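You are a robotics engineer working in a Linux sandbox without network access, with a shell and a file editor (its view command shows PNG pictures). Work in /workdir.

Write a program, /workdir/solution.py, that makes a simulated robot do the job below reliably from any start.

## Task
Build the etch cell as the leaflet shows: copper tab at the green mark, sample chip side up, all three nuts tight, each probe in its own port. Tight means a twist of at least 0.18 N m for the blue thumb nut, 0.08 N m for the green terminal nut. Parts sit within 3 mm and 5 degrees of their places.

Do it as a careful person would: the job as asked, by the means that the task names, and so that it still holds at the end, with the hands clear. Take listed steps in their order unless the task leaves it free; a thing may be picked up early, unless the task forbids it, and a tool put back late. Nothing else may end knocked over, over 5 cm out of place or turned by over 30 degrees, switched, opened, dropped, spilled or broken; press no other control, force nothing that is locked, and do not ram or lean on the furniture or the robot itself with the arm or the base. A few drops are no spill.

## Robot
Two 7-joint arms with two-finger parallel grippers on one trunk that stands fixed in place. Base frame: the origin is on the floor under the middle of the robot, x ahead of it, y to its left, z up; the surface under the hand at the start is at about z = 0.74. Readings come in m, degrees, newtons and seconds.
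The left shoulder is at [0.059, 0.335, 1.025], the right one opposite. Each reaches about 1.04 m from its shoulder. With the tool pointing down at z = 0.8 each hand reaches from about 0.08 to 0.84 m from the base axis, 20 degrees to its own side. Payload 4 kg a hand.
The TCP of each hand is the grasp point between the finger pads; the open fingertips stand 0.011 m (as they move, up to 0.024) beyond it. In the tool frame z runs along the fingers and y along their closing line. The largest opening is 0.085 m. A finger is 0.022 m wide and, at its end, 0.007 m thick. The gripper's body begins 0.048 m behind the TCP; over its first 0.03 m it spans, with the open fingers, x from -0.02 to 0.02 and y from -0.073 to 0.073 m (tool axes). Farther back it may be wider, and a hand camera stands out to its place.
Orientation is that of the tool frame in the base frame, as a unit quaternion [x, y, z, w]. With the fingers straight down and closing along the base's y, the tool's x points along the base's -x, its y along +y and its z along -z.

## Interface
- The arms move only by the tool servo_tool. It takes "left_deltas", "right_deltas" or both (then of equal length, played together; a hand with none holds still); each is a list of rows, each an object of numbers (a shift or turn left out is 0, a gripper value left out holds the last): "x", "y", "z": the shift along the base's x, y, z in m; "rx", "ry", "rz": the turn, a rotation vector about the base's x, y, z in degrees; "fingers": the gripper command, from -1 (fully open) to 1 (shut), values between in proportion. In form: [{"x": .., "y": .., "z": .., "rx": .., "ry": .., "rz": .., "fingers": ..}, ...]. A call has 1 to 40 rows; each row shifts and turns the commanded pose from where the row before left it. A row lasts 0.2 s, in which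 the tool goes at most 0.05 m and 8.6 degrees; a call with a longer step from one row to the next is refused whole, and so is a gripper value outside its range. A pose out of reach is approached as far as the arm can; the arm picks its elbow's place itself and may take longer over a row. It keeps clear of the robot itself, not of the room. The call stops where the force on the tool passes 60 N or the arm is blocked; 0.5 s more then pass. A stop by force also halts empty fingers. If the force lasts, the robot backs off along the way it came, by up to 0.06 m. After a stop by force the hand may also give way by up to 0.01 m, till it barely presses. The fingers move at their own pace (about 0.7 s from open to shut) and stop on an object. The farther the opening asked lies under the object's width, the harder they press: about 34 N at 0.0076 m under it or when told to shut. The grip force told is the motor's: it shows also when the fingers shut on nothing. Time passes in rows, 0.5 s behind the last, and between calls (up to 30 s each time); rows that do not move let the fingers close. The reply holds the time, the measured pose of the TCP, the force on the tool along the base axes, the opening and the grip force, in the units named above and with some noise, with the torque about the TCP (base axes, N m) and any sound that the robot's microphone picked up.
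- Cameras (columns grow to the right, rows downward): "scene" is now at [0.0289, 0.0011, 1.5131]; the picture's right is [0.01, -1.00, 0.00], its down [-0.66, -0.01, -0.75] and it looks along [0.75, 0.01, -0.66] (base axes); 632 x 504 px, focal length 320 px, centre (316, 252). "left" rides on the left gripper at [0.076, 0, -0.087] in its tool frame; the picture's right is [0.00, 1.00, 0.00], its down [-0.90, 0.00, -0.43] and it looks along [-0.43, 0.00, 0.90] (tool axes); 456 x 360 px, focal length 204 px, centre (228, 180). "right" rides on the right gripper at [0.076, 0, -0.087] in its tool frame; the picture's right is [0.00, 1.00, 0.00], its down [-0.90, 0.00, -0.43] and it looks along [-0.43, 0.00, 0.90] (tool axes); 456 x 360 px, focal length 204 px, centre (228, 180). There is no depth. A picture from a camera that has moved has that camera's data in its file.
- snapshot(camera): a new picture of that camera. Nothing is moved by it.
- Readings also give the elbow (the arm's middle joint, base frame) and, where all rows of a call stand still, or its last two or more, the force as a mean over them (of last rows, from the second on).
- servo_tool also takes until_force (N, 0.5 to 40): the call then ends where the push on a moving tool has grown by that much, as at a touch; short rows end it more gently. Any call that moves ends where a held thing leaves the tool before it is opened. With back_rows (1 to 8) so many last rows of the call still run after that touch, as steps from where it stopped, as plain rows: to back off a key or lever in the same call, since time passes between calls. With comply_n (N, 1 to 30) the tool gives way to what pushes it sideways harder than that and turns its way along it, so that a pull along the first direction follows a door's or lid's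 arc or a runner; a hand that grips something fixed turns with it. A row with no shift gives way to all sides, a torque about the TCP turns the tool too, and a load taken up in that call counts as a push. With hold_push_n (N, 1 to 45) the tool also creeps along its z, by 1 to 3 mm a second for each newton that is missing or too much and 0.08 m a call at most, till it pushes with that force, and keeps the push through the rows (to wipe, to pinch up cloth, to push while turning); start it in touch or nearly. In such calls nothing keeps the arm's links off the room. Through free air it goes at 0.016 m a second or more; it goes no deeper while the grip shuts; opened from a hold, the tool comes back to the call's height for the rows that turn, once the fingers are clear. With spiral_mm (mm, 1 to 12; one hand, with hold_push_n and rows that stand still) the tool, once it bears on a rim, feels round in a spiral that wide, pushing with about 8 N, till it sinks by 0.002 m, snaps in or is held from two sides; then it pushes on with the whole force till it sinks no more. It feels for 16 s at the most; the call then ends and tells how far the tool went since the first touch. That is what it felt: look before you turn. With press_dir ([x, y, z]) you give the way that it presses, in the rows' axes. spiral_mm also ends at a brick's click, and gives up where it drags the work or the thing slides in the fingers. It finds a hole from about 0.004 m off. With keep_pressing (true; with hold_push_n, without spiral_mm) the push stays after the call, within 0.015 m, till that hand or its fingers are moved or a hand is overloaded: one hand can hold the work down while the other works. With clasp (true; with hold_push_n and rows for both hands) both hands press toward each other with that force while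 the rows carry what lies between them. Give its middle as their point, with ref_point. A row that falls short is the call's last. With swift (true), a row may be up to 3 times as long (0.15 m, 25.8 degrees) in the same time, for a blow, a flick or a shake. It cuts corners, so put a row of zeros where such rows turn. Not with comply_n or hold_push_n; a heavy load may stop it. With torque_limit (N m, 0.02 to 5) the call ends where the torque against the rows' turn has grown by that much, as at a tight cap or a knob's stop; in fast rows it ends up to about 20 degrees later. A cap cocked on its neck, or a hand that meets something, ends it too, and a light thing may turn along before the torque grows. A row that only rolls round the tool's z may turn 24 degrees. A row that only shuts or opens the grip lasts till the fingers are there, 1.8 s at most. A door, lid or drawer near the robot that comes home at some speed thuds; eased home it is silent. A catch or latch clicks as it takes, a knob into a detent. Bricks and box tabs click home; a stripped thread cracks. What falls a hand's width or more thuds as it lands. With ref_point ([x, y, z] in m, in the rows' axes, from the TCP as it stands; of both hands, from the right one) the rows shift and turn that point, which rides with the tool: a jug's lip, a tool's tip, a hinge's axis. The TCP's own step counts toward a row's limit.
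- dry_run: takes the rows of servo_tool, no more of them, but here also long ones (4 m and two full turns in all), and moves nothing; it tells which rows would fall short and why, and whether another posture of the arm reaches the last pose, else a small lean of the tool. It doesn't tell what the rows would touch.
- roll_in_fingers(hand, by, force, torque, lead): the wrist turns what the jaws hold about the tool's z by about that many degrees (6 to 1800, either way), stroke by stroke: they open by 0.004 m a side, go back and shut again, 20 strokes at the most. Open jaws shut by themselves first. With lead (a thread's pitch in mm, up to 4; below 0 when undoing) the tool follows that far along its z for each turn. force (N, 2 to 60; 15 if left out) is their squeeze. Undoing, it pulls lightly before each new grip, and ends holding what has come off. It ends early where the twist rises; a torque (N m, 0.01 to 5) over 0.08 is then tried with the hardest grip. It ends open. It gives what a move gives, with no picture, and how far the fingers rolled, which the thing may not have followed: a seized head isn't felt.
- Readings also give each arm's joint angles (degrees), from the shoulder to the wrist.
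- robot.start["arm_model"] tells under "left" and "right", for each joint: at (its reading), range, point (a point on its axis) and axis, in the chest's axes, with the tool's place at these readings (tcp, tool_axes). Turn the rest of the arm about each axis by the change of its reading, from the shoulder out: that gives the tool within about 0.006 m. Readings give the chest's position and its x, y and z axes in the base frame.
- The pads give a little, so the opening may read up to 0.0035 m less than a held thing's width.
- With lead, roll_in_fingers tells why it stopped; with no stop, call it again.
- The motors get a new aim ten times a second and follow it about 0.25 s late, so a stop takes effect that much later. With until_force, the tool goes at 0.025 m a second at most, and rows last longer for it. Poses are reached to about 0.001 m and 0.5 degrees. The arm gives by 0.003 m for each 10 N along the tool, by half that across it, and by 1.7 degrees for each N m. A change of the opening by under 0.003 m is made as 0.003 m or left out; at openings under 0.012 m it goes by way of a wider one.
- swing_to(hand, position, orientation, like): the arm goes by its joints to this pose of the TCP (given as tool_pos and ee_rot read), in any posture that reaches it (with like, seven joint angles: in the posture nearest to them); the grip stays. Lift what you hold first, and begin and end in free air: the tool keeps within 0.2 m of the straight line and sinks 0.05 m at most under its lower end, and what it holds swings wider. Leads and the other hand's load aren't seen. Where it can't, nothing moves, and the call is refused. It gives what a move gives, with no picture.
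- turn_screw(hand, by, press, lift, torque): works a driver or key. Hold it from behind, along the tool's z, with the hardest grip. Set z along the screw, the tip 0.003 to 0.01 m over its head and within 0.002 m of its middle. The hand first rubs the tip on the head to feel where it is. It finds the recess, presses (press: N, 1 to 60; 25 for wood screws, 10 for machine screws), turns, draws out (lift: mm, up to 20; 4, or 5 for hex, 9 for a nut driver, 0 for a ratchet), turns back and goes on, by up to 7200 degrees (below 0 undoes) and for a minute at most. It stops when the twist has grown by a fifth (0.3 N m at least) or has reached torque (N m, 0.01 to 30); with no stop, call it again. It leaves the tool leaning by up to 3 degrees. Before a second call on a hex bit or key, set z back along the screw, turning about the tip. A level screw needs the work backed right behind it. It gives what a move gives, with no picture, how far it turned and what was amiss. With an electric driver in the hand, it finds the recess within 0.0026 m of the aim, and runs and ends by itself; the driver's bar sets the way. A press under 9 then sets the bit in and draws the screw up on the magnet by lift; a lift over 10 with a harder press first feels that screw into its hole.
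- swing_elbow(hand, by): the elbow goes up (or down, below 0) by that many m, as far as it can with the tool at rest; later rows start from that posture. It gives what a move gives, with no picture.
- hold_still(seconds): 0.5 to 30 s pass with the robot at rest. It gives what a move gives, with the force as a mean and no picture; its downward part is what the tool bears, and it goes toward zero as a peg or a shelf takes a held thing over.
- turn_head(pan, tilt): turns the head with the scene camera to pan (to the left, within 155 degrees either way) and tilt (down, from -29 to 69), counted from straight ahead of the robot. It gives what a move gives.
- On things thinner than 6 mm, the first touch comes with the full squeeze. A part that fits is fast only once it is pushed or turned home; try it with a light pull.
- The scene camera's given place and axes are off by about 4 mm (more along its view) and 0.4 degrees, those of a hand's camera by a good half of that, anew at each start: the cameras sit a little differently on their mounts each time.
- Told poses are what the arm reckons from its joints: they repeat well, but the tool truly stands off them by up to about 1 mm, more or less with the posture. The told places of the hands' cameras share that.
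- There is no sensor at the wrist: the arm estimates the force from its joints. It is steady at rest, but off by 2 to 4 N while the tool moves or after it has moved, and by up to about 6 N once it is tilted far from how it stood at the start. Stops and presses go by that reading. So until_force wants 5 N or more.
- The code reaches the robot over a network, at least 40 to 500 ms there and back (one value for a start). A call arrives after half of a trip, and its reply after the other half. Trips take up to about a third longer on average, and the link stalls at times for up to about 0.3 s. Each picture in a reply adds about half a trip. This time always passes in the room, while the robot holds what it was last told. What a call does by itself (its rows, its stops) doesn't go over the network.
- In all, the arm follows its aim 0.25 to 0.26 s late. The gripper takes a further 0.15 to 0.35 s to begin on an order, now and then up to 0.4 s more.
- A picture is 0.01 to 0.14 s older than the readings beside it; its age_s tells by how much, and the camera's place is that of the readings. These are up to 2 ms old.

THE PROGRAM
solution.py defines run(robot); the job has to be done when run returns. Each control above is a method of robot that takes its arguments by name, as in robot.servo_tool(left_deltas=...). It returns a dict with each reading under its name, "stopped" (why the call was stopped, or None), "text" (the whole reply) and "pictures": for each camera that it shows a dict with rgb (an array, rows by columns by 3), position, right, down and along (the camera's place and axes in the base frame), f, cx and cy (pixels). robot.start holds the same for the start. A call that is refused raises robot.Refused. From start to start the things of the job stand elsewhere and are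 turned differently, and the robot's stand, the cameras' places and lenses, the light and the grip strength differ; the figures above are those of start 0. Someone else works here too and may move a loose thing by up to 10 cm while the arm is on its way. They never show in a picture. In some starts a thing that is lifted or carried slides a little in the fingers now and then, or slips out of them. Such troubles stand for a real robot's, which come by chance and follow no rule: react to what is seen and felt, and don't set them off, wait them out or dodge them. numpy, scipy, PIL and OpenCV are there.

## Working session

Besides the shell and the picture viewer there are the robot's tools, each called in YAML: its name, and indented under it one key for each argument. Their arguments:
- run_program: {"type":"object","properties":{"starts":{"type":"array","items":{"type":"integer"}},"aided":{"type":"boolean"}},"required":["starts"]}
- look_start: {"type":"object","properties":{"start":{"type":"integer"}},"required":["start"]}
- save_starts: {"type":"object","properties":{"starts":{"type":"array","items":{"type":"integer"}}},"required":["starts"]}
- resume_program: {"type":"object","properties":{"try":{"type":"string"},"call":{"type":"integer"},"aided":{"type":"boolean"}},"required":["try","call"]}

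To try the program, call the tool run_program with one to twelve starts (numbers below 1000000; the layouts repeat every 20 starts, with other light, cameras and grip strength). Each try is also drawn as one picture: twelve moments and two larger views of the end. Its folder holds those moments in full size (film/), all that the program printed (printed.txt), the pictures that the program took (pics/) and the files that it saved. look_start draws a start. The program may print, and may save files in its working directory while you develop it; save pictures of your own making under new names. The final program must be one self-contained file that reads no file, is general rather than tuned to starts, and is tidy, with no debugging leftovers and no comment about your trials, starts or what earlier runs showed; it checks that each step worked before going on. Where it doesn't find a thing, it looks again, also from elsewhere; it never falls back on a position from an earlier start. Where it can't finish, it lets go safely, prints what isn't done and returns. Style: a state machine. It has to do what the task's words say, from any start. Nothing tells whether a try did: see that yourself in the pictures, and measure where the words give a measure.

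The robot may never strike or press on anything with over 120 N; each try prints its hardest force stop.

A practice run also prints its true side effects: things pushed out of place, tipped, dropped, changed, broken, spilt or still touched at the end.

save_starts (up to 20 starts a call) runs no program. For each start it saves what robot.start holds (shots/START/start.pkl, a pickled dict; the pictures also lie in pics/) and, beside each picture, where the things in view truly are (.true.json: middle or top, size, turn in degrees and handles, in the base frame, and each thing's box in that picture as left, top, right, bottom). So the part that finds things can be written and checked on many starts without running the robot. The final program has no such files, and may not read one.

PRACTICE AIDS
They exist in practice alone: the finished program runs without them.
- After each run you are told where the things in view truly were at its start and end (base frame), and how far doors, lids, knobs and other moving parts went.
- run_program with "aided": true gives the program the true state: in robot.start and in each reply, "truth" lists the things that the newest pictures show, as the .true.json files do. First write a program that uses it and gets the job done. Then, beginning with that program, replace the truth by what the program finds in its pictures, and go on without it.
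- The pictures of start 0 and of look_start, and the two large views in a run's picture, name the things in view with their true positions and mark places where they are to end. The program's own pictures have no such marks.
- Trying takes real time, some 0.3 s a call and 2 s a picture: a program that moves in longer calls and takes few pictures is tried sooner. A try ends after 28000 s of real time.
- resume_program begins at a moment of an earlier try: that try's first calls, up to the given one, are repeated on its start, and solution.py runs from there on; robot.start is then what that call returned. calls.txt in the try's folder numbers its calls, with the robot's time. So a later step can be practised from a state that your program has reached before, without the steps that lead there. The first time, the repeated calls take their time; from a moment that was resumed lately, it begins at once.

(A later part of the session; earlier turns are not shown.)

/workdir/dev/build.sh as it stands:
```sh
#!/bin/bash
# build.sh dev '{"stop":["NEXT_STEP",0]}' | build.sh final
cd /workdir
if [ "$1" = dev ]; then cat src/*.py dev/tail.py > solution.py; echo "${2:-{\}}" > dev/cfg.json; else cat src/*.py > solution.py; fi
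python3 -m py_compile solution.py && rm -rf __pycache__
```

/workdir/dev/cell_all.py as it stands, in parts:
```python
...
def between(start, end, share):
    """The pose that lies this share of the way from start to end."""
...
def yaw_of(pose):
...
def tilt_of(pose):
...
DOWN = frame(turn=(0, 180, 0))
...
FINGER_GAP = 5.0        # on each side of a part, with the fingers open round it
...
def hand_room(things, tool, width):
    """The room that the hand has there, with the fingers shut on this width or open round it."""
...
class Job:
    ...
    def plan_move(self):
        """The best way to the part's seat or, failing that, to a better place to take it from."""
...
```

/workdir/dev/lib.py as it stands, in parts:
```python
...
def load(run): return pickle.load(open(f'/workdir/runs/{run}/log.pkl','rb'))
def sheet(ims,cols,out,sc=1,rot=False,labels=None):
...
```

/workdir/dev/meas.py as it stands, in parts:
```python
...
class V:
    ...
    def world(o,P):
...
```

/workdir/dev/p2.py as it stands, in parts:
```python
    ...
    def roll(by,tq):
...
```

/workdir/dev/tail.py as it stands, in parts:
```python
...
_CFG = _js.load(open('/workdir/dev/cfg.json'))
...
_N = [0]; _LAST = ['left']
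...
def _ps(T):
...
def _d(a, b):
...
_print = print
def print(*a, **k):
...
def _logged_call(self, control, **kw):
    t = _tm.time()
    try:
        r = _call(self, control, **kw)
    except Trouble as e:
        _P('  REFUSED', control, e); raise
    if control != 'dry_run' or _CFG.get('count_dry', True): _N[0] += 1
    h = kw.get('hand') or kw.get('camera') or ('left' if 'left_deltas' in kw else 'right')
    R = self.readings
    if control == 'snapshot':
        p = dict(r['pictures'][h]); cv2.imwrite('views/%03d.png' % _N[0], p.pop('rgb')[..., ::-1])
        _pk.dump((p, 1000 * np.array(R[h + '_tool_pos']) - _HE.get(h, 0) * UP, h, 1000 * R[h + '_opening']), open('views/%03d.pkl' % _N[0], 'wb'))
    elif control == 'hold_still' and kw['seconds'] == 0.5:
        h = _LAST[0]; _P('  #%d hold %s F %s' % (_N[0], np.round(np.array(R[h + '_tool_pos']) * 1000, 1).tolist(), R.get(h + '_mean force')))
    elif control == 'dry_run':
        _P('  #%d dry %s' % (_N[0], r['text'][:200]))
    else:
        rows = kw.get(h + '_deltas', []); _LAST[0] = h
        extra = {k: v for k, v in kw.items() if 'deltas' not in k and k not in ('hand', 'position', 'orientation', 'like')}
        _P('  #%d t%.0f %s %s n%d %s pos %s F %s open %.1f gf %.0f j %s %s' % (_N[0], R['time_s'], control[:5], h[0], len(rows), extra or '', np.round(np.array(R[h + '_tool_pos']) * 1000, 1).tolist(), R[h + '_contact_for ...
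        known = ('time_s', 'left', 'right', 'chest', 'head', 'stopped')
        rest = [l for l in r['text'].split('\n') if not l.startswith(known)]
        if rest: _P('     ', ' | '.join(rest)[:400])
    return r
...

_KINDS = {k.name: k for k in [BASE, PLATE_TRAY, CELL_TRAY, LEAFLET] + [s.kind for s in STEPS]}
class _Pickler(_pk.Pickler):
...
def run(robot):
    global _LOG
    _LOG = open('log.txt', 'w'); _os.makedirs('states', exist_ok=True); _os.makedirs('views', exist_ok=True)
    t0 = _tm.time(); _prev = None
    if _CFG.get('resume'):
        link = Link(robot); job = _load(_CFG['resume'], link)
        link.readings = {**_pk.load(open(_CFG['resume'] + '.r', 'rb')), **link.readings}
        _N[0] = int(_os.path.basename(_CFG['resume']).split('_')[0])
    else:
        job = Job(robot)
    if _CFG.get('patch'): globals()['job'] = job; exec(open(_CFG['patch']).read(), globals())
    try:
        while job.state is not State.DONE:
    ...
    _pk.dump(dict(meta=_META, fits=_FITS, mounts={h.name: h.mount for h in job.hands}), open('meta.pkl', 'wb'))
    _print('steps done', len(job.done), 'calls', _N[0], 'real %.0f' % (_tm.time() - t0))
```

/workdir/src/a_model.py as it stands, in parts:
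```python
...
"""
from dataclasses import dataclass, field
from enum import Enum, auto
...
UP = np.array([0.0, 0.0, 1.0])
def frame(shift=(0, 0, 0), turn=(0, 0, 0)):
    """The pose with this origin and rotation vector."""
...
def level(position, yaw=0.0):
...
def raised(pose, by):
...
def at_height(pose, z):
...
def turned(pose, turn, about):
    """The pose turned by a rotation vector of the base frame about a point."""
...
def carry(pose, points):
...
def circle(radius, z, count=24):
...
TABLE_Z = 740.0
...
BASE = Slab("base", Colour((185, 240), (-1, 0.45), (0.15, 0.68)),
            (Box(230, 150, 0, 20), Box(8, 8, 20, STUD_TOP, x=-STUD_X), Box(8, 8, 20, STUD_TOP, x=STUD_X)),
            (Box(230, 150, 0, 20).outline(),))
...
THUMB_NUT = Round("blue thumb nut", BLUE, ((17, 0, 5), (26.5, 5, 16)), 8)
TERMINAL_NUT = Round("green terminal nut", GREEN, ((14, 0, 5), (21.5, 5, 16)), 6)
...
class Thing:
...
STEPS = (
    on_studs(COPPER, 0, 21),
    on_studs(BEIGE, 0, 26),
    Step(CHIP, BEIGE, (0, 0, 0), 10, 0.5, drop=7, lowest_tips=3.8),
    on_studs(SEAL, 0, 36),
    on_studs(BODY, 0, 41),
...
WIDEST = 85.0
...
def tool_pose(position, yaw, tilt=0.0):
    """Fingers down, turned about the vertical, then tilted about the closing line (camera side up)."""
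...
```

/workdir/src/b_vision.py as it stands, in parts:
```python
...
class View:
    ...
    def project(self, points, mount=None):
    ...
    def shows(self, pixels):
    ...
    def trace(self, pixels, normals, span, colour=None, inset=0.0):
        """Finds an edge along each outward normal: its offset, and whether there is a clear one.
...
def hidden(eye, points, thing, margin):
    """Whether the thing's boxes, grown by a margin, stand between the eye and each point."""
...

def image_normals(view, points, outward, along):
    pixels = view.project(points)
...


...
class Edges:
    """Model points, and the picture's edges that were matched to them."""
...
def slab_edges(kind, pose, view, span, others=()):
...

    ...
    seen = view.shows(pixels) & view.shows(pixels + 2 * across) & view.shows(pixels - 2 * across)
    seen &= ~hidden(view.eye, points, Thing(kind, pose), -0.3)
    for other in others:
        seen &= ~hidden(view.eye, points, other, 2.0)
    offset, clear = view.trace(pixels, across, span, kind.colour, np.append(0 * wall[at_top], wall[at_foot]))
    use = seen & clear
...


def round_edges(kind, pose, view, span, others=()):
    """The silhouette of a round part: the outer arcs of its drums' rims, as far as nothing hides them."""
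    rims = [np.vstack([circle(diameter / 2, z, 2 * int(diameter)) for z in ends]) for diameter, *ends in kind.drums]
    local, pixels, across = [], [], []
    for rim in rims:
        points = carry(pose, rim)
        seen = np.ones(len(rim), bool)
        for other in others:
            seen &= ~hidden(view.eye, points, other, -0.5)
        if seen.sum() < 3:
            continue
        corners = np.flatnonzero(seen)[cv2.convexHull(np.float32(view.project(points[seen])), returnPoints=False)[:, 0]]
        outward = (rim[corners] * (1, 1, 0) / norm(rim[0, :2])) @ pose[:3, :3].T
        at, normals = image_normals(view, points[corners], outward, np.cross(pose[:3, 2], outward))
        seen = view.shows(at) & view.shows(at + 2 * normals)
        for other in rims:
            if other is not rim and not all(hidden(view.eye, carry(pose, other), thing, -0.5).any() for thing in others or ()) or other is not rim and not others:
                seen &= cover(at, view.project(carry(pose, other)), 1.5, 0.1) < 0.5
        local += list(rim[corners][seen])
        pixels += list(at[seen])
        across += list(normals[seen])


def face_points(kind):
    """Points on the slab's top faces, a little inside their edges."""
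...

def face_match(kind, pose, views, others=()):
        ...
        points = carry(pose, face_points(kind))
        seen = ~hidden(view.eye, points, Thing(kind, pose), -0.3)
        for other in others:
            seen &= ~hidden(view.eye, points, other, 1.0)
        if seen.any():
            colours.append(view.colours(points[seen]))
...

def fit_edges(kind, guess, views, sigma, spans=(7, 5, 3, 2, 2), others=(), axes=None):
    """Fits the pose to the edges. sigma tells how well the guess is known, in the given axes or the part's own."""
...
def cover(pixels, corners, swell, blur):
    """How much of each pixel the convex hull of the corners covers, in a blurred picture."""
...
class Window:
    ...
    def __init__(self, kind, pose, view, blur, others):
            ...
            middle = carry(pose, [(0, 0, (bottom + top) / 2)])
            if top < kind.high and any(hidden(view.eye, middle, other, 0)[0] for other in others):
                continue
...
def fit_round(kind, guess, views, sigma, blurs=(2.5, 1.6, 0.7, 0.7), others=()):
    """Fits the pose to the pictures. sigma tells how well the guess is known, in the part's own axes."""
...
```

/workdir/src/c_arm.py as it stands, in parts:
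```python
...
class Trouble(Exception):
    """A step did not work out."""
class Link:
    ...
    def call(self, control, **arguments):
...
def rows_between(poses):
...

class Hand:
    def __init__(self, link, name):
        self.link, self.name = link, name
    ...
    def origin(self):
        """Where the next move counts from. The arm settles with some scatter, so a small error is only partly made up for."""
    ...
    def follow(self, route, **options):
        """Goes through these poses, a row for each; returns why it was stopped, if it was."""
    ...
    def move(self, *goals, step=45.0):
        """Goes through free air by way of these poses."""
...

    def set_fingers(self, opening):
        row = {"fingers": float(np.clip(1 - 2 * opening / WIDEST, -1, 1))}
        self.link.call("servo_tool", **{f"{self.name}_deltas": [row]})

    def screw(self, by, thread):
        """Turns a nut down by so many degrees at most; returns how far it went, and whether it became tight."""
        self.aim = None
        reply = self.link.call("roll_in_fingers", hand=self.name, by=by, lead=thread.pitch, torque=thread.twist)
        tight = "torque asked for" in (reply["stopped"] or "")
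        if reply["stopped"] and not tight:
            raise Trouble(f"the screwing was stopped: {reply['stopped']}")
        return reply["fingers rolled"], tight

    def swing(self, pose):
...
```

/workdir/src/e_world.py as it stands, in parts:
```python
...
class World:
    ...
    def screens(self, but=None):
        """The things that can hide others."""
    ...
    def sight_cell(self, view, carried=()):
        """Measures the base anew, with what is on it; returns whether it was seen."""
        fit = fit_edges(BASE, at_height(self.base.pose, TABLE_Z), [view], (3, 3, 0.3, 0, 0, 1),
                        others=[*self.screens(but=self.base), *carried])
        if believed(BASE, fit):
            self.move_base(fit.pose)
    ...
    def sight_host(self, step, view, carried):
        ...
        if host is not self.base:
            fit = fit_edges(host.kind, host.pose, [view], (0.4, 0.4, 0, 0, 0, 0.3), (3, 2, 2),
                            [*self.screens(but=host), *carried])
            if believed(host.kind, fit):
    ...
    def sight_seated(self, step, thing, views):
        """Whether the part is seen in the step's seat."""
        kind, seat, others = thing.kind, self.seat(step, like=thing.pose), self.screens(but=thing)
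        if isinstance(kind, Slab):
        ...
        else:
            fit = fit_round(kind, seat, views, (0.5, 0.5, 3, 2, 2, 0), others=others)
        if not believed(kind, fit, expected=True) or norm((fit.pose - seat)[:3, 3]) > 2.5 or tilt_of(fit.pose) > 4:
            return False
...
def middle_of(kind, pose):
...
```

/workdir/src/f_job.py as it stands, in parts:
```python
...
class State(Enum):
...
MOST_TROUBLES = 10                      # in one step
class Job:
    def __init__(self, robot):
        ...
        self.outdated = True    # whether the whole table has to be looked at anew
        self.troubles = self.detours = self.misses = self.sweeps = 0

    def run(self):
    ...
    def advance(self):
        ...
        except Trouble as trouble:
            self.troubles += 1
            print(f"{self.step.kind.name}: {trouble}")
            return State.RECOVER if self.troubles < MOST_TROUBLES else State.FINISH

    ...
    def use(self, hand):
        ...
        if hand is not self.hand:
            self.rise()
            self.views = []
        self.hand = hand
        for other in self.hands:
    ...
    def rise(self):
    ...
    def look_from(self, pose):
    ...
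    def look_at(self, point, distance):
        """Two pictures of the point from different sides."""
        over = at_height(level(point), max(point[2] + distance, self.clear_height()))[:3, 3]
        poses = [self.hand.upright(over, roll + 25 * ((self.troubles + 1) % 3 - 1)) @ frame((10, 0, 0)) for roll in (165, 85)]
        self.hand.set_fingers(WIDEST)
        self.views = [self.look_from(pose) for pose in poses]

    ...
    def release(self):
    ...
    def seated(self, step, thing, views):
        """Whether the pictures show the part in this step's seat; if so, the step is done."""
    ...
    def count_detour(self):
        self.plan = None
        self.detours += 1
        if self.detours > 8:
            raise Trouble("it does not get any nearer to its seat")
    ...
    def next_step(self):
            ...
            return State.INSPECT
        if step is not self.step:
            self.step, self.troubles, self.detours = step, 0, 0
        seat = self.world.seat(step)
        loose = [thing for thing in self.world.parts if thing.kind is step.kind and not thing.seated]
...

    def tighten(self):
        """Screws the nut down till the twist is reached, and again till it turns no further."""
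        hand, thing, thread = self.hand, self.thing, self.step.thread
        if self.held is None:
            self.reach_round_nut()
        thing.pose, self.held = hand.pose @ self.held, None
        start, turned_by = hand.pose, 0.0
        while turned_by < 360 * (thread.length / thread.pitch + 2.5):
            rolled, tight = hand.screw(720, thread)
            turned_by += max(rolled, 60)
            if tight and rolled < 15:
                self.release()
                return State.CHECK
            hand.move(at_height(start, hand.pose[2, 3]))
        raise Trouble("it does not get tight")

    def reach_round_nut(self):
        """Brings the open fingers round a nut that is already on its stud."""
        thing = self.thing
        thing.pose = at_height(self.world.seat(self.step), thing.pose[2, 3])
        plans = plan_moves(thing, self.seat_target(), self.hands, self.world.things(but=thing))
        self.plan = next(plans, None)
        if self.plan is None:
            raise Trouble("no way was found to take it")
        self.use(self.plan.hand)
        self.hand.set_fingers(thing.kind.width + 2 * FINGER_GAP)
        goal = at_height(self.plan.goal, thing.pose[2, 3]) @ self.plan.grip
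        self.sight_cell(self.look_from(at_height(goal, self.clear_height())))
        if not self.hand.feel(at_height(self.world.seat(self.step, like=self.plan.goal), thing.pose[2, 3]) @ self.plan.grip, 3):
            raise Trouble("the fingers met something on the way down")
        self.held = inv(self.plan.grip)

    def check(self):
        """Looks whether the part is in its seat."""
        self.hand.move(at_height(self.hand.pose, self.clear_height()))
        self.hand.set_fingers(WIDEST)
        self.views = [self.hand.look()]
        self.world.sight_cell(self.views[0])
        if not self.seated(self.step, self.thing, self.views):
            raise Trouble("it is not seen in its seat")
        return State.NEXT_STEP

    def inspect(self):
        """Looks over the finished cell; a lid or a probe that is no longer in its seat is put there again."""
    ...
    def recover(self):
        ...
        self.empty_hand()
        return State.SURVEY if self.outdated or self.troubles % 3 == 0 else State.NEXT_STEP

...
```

```bash
cd /workdir; cat > dev/ed.py <<'E'
def sub(p,a,b):
    p='/workdir/src/'+p; s=open(p).read(); assert s.count(a)==1,(p,s.count(a),a); open(p,'w').write(s.replace(a,b))
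def span(p,a,b,new):
    p='/workdir/src/'+p; s=open(p).read(); assert s.count(a)==1,(p,s.count(a),a); i=s.index(a); j=s.index(b,i+1); open(p,'w').write(s[:i]+new+s[j:])
E
cd dev; python3 - <<'E'
from ed import *
span('b_vision.py','def round_edges(','def face_points(','''def round_edges(kind, pose, view, span, others=()):
    """The silhouette of a round part: the outer arcs of its drums' rims, as far as nothing hides them."""
    rims = [np.vstack([circle(diameter / 2, z, 2 * int(diameter)) for z in ends]) for diameter, *ends in kind.drums]
    shapes = [np.float32(view.project(carry(pose, rim))) for rim in rims]
    parts = [(np.zeros((0, 3)), np.zeros((0, 2)), np.zeros((0, 2)), np.zeros(0, bool), np.zeros(0, bool))]
    for (diameter, _, _), rim, shape in zip(kind.drums, rims, shapes):
        corners = np.flatnonzero(~screened(view.eye, carry(pose, rim), others, -0.5))
        if len(corners) < 3:
            continue
        corners = corners[cv2.convexHull(shape[corners], returnPoints=False)[:, 0]]
        local, pixels = rim[corners], shape[corners]
        tangents = np.roll(pixels, -1, axis=0) - np.roll(pixels, 1, axis=0)
        across = tangents[:, ::-1] * (1, -1) / np.maximum(norm(tangents, axis=1, keepdims=True), 1e-6)
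        seen = view.shows(pixels) & view.shows(pixels + 2 * across)
        for other in shapes:
            if other is not shape:
                seen &= cover(pixels, other, 1.5, 0.1) < 0.5
        offset, clear = view.trace(pixels, across, span, kind.colour if diameter == kind.width else None)
        parts.append((local, pixels + offset[:, None] * across, across, seen, seen & clear))
    local, pixels, across, seen, use = map(np.concatenate, zip(*parts))
    return Edges(view, local[use], pixels[use], across[use], np.full(use.sum(), 0.3 + 0.12 * span), int(seen.sum()))


''')
sub('b_vision.py','''def image_normals(''','''def screened(eye, points, things, margin):
    """Whether any of the things hides each point."""
    return np.any([np.zeros(len(points), bool), *(hidden(eye, points, thing, margin) for thing in things)], axis=0)


def image_normals(''')
sub('b_vision.py','''    seen &= ~hidden(view.eye, points, Thing(kind, pose), -0.3)
    for other in others:
        seen &= ~hidden(view.eye, points, other, 2.0)
''','''    seen &= ~hidden(view.eye, points, Thing(kind, pose), -0.3) & ~screened(view.eye, points, others, 2.0)
''')
sub('b_vision.py','''        seen = ~hidden(view.eye, points, Thing(kind, pose), -0.3)
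        for other in others:
            seen &= ~hidden(view.eye, points, other, 1.0)
''','''        seen = ~hidden(view.eye, points, Thing(kind, pose), -0.3) & ~screened(view.eye, points, others, 1.0)
''')
sub('b_vision.py','''if top < kind.high and any(hidden(view.eye, middle, other, 0)[0] for other in others):''','''if top < kind.high and screened(view.eye, middle, others, 0)[0]:''')
sub('e_world.py','''        fit = fit_edges(BASE, at_height(self.base.pose, TABLE_Z), [view], (3, 3, 0.3, 0, 0, 1),
                        others=[*self.screens(but=self.base), *carried])
''','''        guess, others = at_height(self.base.pose, TABLE_Z), [*self.screens(but=self.base), *carried]
        fit = max((fit_edges(BASE, guess, [view], (3, 3, 0.3, 0, 0, 1), spans, others) for spans in (NARROW, WIDE)),
                  key=lambda fit: fit.quality)
''')
sub('e_world.py','''(0.4, 0.4, 0, 0, 0, 0.3), (3, 2, 2),
                            [*self''','''(0.4, 0.4, 0, 0, 0, 0.3), NARROW,
                            [*self''')
sub('e_world.py','''            fit = fit_round(kind, seat, views, (0.5, 0.5, 3, 2, 2, 0), others=others)
''','''            fit = fit_edges(kind, seat, views, (1, 1, 3, 3, 3, 0), (4, *NARROW), others)
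''')
sub('b_vision.py','''def fit_edges(kind, guess, views, sigma, spans=(7, 5, 3, 2, 2), ''','''NARROW, WIDE = (3, 2, 2), (7, 5, 3, 2, 2)       # how many pixels far edges are sought, round by round


def fit_edges(kind, guess, views, sigma, spans=WIDE, ''')

# strokes
sub('c_arm.py','''    def set_fingers(self, opening):
        row = {"fingers": float(np.clip(1 - 2 * opening / WIDEST, -1, 1))}
        self.link.call("servo_tool", **{f"{self.name}_deltas": [row]})
''','''    def set_fingers(self, opening):
        self.link.call("servo_tool", **{f"{self.name}_deltas": [fingers_row(opening)]})

    def stroke(self, start, by, width, thread):
        """Takes a nut at start, turns it by a few degrees, lets go and goes back; returns whether it ran freely."""
        sweep = [raised(turned(start, -angle * UP, start[:3, 3]), -thread.pitch * angle / 360)
                 for angle in by * np.array((0, 0.15, 0.38, 0.62, 0.85, 1))]
        rows = [*rows_between([self.origin(), start]), fingers_row(width - 1.5), *rows_between(sweep),
                fingers_row(width + 6), *rows_between([sweep[-1], sweep[3], sweep[1], start])]
        stopped = self.link.call("servo_tool", **{f"{self.name}_deltas": rows}, torque_limit=thread.twist)["stopped"]
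        self.aim = None if stopped else start
        return not stopped
''')
sub('c_arm.py','''class Hand:
''','''def fingers_row(opening):
    return {"fingers": float(np.clip(1 - 2 * opening / WIDEST, -1, 1))}


class Hand:
''')
span('f_job.py','    def tighten(self):','    def reach_round_nut(','''    def tighten(self):
        """Screws the nut down till the twist is reached, and again till it turns no further."""
        hand, thing, thread = self.hand, self.thing, self.step.thread
        if self.held is None:
            self.reach_round_nut()
        thing.pose, self.held = hand.pose @ self.held, None
        lowest = raised(hand.pose, (self.world.seat(self.step) - thing.pose)[2, 3])
        back, forth = (self.roll_room(lowest, way) for way in (1, -1))
        cramped = back + forth < 360
        start = turned(hand.pose, cramped * back * UP, lowest[:3, 3])
        turned_by, free = 0.0, cramped
        while turned_by < 360 * (thread.length / thread.pitch + 2.5):
            here = at_height(start, max(start[2, 3] - thread.pitch * turned_by / 360, lowest[2, 3]))
            if hand.aim is None or not turned_by:
                hand.set_fingers(thing.kind.width + 6 if cramped else hand.opening)
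                hand.move(here)
            if free:
                # Beside the cell's body the hand has room for short strokes only.
                free = hand.stroke(here, back + forth, thing.kind.width, thread)
                turned_by += free * (back + forth)
                continue
            rolled, tight = hand.screw(back + forth if cramped else 720, thread)
            turned_by += max(rolled, 20)
            if tight and rolled < 15:
                self.release()
                return State.CHECK
            free = cramped and not tight
        raise Trouble("it does not get tight")

    def roll_room(self, tool, way):
        """How far the hand, with the nut in its seat, can roll one way (1 is counterclockwise); 180 if all round."""
        things, width = self.world.things(but=self.thing), self.thing.kind.width
        return next((angle - 1 for angle in range(1, 181)
                     if hand_room(things, turned(tool, way * angle * UP, tool[:3, 3]), width) < 1.5), 180)

''')
span('f_job.py','    def check(self):','    def inspect(','''    def check(self):
        """Looks whether the part is in its seat."""
        self.look_at(middle_of(self.step.kind, self.world.seat(self.step)), 100)
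        self.world.sight_cell(self.views[-1])
        if not self.seated(self.step, self.thing, self.views):
            raise Trouble("it is not seen in its seat")
        return State.NEXT_STEP

''')
sub('f_job.py','''        self.hand.set_fingers(WIDEST)
        self.views = [self.look_from(pose) for pose in poses]''','''        self.rise()
        self.hand.set_fingers(WIDEST)
        self.views = [self.look_from(pose) for pose in poses]''')
sub('f_job.py','25 * ((self.troubles + 1) % 3 - 1)','25 * ((self.troubles[self.step] + 1) % 3 - 1)')
sub('f_job.py','''            self.troubles += 1
''','''            self.troubles[self.step] += 1
''')
sub('f_job.py','if self.troubles < MOST','if self.troubles[self.step] < MOST')
sub('f_job.py','''        self.troubles = self.detours = self.misses = self.sweeps = 0
''','''        self.troubles, self.detours = Counter(), Counter()      # for each step
        self.misses = self.sweeps = 0
''')
sub('f_job.py','''        self.detours += 1
        if self.detours > 8:''','''        self.detours[self.step] += 1
        if self.detours[self.step] > 8:''')
sub('f_job.py','''        if step is not self.step:
            self.step, self.troubles, self.detours = step, 0, 0
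        seat = self.world.seat(step)''','''        self.step, seat = step, self.world.seat(step)''')
sub('f_job.py','self.troubles % 3 == 0','self.troubles[self.step] % 3 == 0')
sub('a_model.py','from dataclasses import dataclass, field','from collections import Counter\nfrom dataclasses import dataclass')
E
python3 t4.py; cat > t5.py <<'E'
from core import *
base=level((677,-36,740),-85); things=[Thing(BASE,base)]+[Thing(s.kind,base@frame(s.seat)) for s in STEPS[:7] if s.host is BASE]
for k,seat in ((THUMB_NUT,(86,0,58)),(TERMINAL_NUT,(0,-58,26))):
    tool=tool_pose(carry(base,seat)+28.5*UP,0)
    t=time.time(); print(k.name,[next((a-1 for a in range(1,181) if hand_room(things,turned(tool,w*a*UP,tool[:3,3]),k.width)<1.5),180) for w in (1,-1)],time.time()-t)
E
python3 t5.py
```

```text
purple chip sample 0 edge q0.97 [ 0.45 -0.18  4.87] 2.6 round q0.83 [-0.11  0.49  1.72] match 1.00
purple chip sample 5 edge q0.98 [ 0.55 -0.42  5.82] 2.7 round q0.83 [0.   0.31 2.95] match 1.00
orange ring 0 edge q1.00 [-0.15 -0.07 -0.26] 0.2 round q0.61 [-0.1  -0.11  0.63] match 0.79
orange ring 5 edge q1.00 [-0.12  0.15  0.48] 0.1 round q0.60 [-0.04  0.1   2.04] match 0.79
orange ring 0 edge q1.00 [ 0.02  0.41 -1.91] 1.8 round q0.62 [ 0.1  -0.07  0.82] match 0.79
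orange ring 5 edge q0.98 [0.01 0.11 0.3 ] 0.1 round q0.62 [0.04 0.17 1.69] match 0.79
blue thumb nut 0 edge q0.98 [ 0.12  0.27 -0.25] 0.5 round q0.87 [-0.11  0.21  0.32] match 1.00
blue thumb nut 5 edge q0.98 [0.02 0.16 0.24] 0.3 round q0.85 [-0.18  0.01  1.27] match 1.00
blue thumb nut 0 edge q0.96 [-0.09 -0.12  0.14] 0.2 round q0.90 [-0.07  0.03 -1.02] match 1.00
blue thumb nut 5 edge q0.96 [-0.05  0.03  0.66] 0.5 round q0.89 [-0.02  0.25 -0.44] match 1.00
blue thumb nut [180, 180] 0.2696201801300049
green terminal nut [23, 13] 0.029392242431640625
```

```bash
cd /workdir/dev; python3 - <<'E'
from ed import *
span('c_arm.py','    def stroke(','    def screw(','''    def stroke(self, start, by, width, thread):
        """Takes a nut anew at start and turns it by a few degrees; returns whether it ran freely."""
        back = [between(self.origin(), start, share) for share in (0, 0.3, 0.7, 1)]
        rows = [fingers_row(width + 6), *rows_between(back), fingers_row(width - 1.5)]
        self.aim = None if self.link.call("servo_tool", **{f"{self.name}_deltas": rows})["stopped"] else start
        end = raised(turned(start, -by * UP, start[:3, 3]), -thread.pitch * by / 360)
        return self.aim is not None and not self.follow([between(start, end, share) for share in (0, 0.2, 0.5, 0.8, 1)],
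                                                        torque_limit=thread.twist)

''')
span('f_job.py','''        turned_by, free = 0.0, cramped''','''        raise Trouble("it does not get tight")''','''        turned_by, free = 0.0, cramped
        while turned_by < 360 * (thread.length / thread.pitch + 2.5):
            here = at_height(start, max(start[2, 3] - thread.pitch * turned_by / 360, lowest[2, 3]))
            # Beside the cell's body the hand has room for short strokes only.
            if free and hand.stroke(here, back + forth, thing.kind.width, thread):
                turned_by += back + forth
                continue
            hand.set_fingers(thing.kind.width + 2 * FINGER_GAP)
            hand.move(here)
            rolled, tight = hand.screw(back + forth if cramped else 720, thread)
            turned_by += max(rolled, 20)
            if tight and rolled < 15:
                self.release()
                return State.CHECK
            free = cramped and not tight
''')
sub('b_vision.py','carry(pose, rim), others, -0.5))','carry(pose, rim), others, -1.5))')
sub('e_world.py','[:3, 3]) > 2.5 or tilt_of(fit.pose) > 4','[:3, 3]) > 3 or tilt_of(fit.pose) > 5')
E
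python3 t4.py | cut -c1-70; python3 - <<'E'
p='/workdir/dev/tail.py'; s=open(p).read()
s=s.replace('''_KINDS = {''','''if _CFG.get('troubles'): MOST_TROUBLES = _CFG['troubles']
if _CFG.get('lenient'):
    _check = Job.check
    def _lenient(self):
        try: return _check(self)
        except Trouble as e:
            if 'not seen in its seat' not in str(e): raise
            print('LENIENT', self.step.kind.name, e)
            self.thing.pose, self.thing.seated = self.world.seat(self.step, like=self.thing.pose), True; self.done[self.step] = self.thing
            return State.NEXT_STEP
    Job.check = _lenient
_KINDS = {''',1)
s=s.replace("""'real %.0f' % (_tm.time() - t0))
""","""'real %.0f' % (_tm.time() - t0), 'cpu %.0f' % _tm.process_time(), 'MB', __import__('resource').getrusage(0).ru_maxrss // 1024)
""") if False else s
s=s.replace("_print('steps done', len(job.done), 'calls', _N[0], 'real %.0f' % (_tm.time() - t0))","_print('steps done', len(job.done), 'calls', _N[0], 'real %.0f' % (_tm.time() - t0), 'cpu %.0f' % _tm.process_time(), 'MB', __import__('resource').getrusage(0).ru_maxrss // 1024)")
s=s.replace("""st'""","""st'""")
s=s.replace("""'STOP ' + r['stopped'][:110] if r['stopped'] else ''))""","""'STOP ' + r['stopped'][:110] if r['stopped'] else '') + (' yaw %.0f tq %s' % (yaw_of(frame(turn=Rotation.from_quat(R[h + '_ee_rot']).as_rotvec(degrees=True)) @ DOWN), R[h + '_wrist_torque'][2]) if 'torque_limit' in kw or control == 'roll_in_fingers' else ''))""")
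open(p,'w').write(s)
E
grep -n "torque_limit" tail.py | cut -c1-80; free -m; sed -i 's/%03d_%s/%04d_%s/' tail.py; grep -n "%0[34]d" tail.py | cut -c1-140
```

```text
purple chip sample 0 edge q0.97 [ 0.45 -0.18  4.87] 2.6 round q0.83 [-
purple chip sample 5 edge q0.98 [ 0.55 -0.42  5.82] 2.7 round q0.83 [0
orange ring 0 edge q1.00 [-0.14 -0.07 -0.34] 0.2 round q0.61 [-0.1  -0
orange ring 5 edge q1.00 [-0.11  0.15  0.45] 0.2 round q0.60 [-0.04  0
orange ring 0 edge q0.95 [ 0.06 -0.13 -0.63] 0.3 round q0.62 [ 0.1  -0
orange ring 5 edge q0.98 [0.02 0.11 0.25] 0.1 round q0.62 [0.04 0.17 1
blue thumb nut 0 edge q0.98 [ 0.12  0.27 -0.25] 0.5 round q0.87 [-0.11
blue thumb nut 5 edge q0.98 [0.02 0.16 0.24] 0.3 round q0.85 [-0.18  0
blue thumb nut 0 edge q0.96 [-0.09 -0.12  0.14] 0.2 round q0.90 [-0.07
blue thumb nut 5 edge q0.96 [-0.05  0.03  0.66] 0.5 round q0.89 [-0.02
41:        _P('  #%d t%.0f %s %s n%d %s pos %s F %s open %.1f gf %.0f j %s %s' %
               total        used        free      shared  buff/cache   available
Mem:            3984         328        3595          13         280        3656
Swap:              0           0           0
32:        p = dict(r['pictures'][h]); cv2.imwrite('views/%03d.png' % _N[0], p.pop('rgb')[..., ::-1])
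33:        _pk.dump((p, 1000 * np.array(R[h + '_tool_pos']) - _HE.get(h, 0) * UP, h, 1000 * R[h + '_opening']), open('views/%03d.pkl' % _N[0
97:    p, tcp, name, opening = _pk.load(open('%s/views/%03d.pkl' % (folder, n), 'rb'))
98:    p['rgb'] = cv2.imread('%s/views/%03d.png' % (folder, n))[..., ::-1]
125:            name = 'states/%04d_%s' % (_N[0], job.state.name)
```

```bash
cd /workdir/dev; df -h /workdir | tail -1; du -sh ../runs/017_start2; cat > mock.py <<'E'
import os,glob,sys,json,time
os.environ['OMP_NUM_THREADS']='1'
import __main__
src=''.join(open(f).read() for f in sorted(glob.glob('/workdir/src/*.py')))+open('/workdir/dev/tail.py').read()
open('/workdir/dev/cell_all.py','w').write(src)
G=__main__.__dict__
exec(compile(src,'/workdir/dev/cell_all.py','exec'),G)
G['_LOG']=open('/dev/null','w')
import pickle,numpy as np
np.set_printoptions(precision=2,suppress=True,linewidth=200)
def loadjob(path):
    path=[f for f in glob.glob('/workdir/runs/'+path) if not f.endswith('.r')][0]
    class R: start=pickle.load(open(path+'.r','rb'))
    link=G['Link'](R); job=G['_load'](path,link)
    G['Hand'].can_follow=lambda s,p:True
    return job
G['loadjob']=loadjob
E
cat > t6.py <<'E'
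import mock
job=loadjob('017*/states/484_NEXT*'); w=job.world
for st in STEPS[9:]:
    th=[t for t in w.parts if t.kind is st.kind][0]; job.step,job.thing=st,th
    t=_tm.time(); p,direct=job.plan_move()
    _print(st.kind.name,_ps(th.pose),p.hand.name,direct,'grip',_d(DOWN,p.grip),'take',_ps(p.start@p.grip@DOWN),'leave',_ps(p.goal@p.grip@DOWN),'%.1fs'%(_tm.time()-t))
    th.pose=w.seat(st); th.seated=True
E
python3 t6.py
```

```text
/dev/vda        252G  1.7G   80G   3% /
66M	../runs/017_start2
green terminal nut [518.1 349.1 748.0 y0.0 t0.0] left True grip (-0.00 0.00 -28.66 | 0.0 0.0 0.0) take [518.1 349.1 776.7 y105.0 t0.0] leave [618.4 -42.1 794.7 y0.0 t0.0] 0.1s
grey lid [595.9 -233.4 748.0 y90.0 t0.0] right True grip (-0.00 -0.00 -27.62 | -0.0 -0.0 -180.0) take [595.9 -233.4 775.6 y-90.0 t0.0] leave [676.4 -35.6 857.7 y-84.3 t0.0] 0.1s
yellow probe [762.6 -273.6 750.0 y0.0 t0.0] right True grip (-2.41 0.00 -71.67 | 0.0 10.0 0.0) take [760.9 -275.3 821.7 y-135.0 t10.0] leave [671.8 -3.4 873.7 y-120.0 t10.0] 0.2s
black probe [763.0 -360.7 750.0 y0.0 t0.0] right True grip (-5.36 0.00 -71.15 | 0.0 10.0 0.0) take [759.2 -364.5 821.1 y-135.0 t10.0] leave [675.3 -29.5 873.2 y-90.0 t10.0] 0.3s
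blue probe [762.6 -229.2 750.0 y0.0 t0.0] right True grip (-5.36 0.00 -71.15 | 0.0 10.0 0.0) take [758.8 -233.0 821.1 y-135.0 t10.0] leave [677.6 -52.4 873.2 y-90.0 t10.0] 0.2s
red probe [762.7 -317.4 750.0 y0.0 t0.0] right True grip (-5.36 0.00 -71.15 | 0.0 10.0 0.0) take [758.9 -321.2 821.1 y-135.0 t10.0] leave [679.9 -75.3 873.2 y-90.0 t10.0] 0.2s
```

```bash
cd /workdir/dev; python3 - <<'E'
from ed import *
sub('e_world.py','kind, seat, others = thing.kind, self.seat(step, like=thing.pose), self.screens(but=thing)','kind, seat, others = thing.kind, self.seat(step), self.screens(but=thing)')
sub('e_world.py','''"""Whether the part is seen in the step's seat."""''','''"""Whether the part is seen in the step's seat. If so, it takes on the seat's axes, whichever way round it lies."""''')
E
sed -i 's/self.world.seat(self.step, like=self.thing.pose), True/self.world.seat(self.step), True/' tail.py
cat > t7.py <<'E'
from core import *
ims=[];lab=[]
for n in sorted(map(int,os.listdir('/workdir/shots'))):
    s=pickle.load(open('/workdir/shots/%d/start.pkl'%n,'rb')); p=s['pictures']['scene']
    tr=json.load(open(glob.glob('/workdir/shots/%d/pics/*scene.true.json'%n)[0]))
    tr=tr if isinstance(tr,list) else tr.get('things',tr)
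    if n==0: print(str(tr)[:300])
    t=[x for x in tr if 'probe parts' in x['name']][0]; c=1000*np.array(t.get('middle',t.get('top')))
    ys,zs=np.meshgrid(np.linspace(190,30,240),np.linspace(110,0,165))
    P=np.dstack([c[0]+189+0.56*zs,c[1]+ys,742+zs])/1000-p['position']
    u=np.dstack([P@p['right']/(P@p['along'])*p['f']+p['cx']-.5,P@p['down']/(P@p['along'])*p['f']+p['cy']-.5])
    ims.append(cv2.remap(np.ascontiguousarray(p['rgb']),np.float32(u),None,cv2.INTER_CUBIC)); lab.append(str(n))
sheet(ims,7,'/workdir/pics/a.png',1,False,lab)
E
python3 t7.py
```

```text
[{'name': 'etch cell base', 'centre': [0.64, -0.029, 0.779], 'size': [0.23, 0.15, 0.078], 'yaw': -91.0, 'tilt': 0, 'foot_top_z': [0.74, 0.818], 'box': [289, 287, 371, 332]}, {'name': 'copper contact plate', 'centre': [0.571, 0.235, 0.765], 'size': [0.196, 0.084, 0.019], 'yaw': -90.0, 'tilt': 0, 'fooTraceback (most recent call last):
  File "/workdir/dev/t7.py", line 8, in <module>
    t=[x for x in tr if 'probe parts' in x['name']][0]; c=1000*np.array(t.get('middle',t.get('top')))
      ~~~~~~~~~~~~~~~~~~~~~~~~~~~~~~~~~~~~~~~~~~~~~^^^
IndexError: list index out of range
```

View /workdir/pics/a.png

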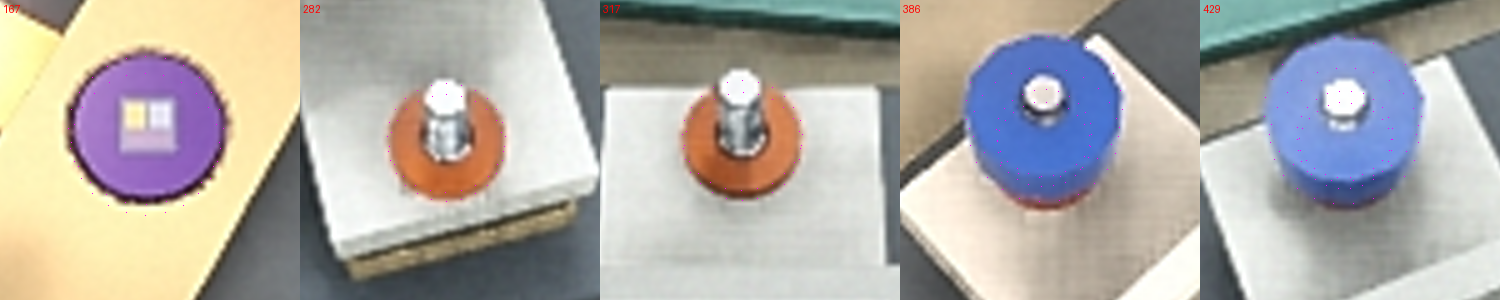

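```bash
cd /workdir/dev; python3 - <<'E'
s=open('t7.py').read()
s=s.replace("t=[x for x in tr if 'probe parts' in x['name']][0]; c=1000*np.array(t.get('middle',t.get('top')))","t=[x for x in tr if 'red counter' in x['name']][0]; c=1000*np.array(t['centre'])+(-122,22,0)").replace("    if n==0: print(str(tr)[:300])\n","")
open('t7.py','w').write(s)
E
python3 t7.py
```

```text
(no output)
```

View /workdir/pics/a.png

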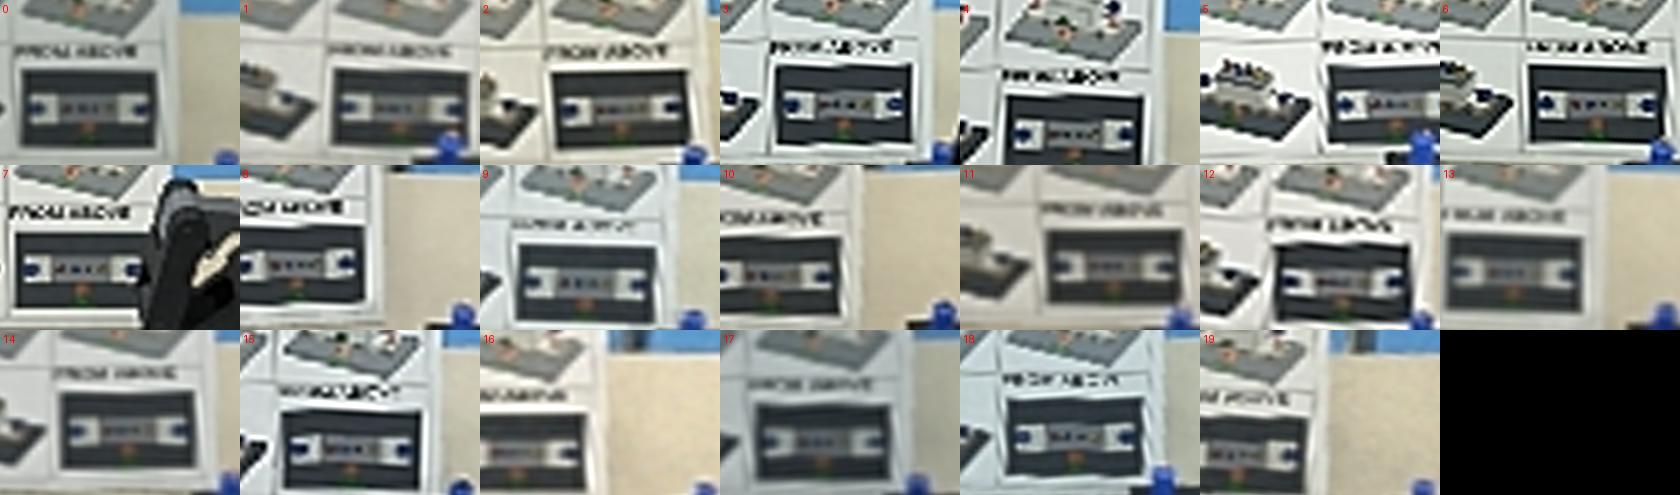

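```bash
cd /workdir; dev/build.sh dev '{"troubles":4,"lenient":1}'
```

```text
(no output)
```

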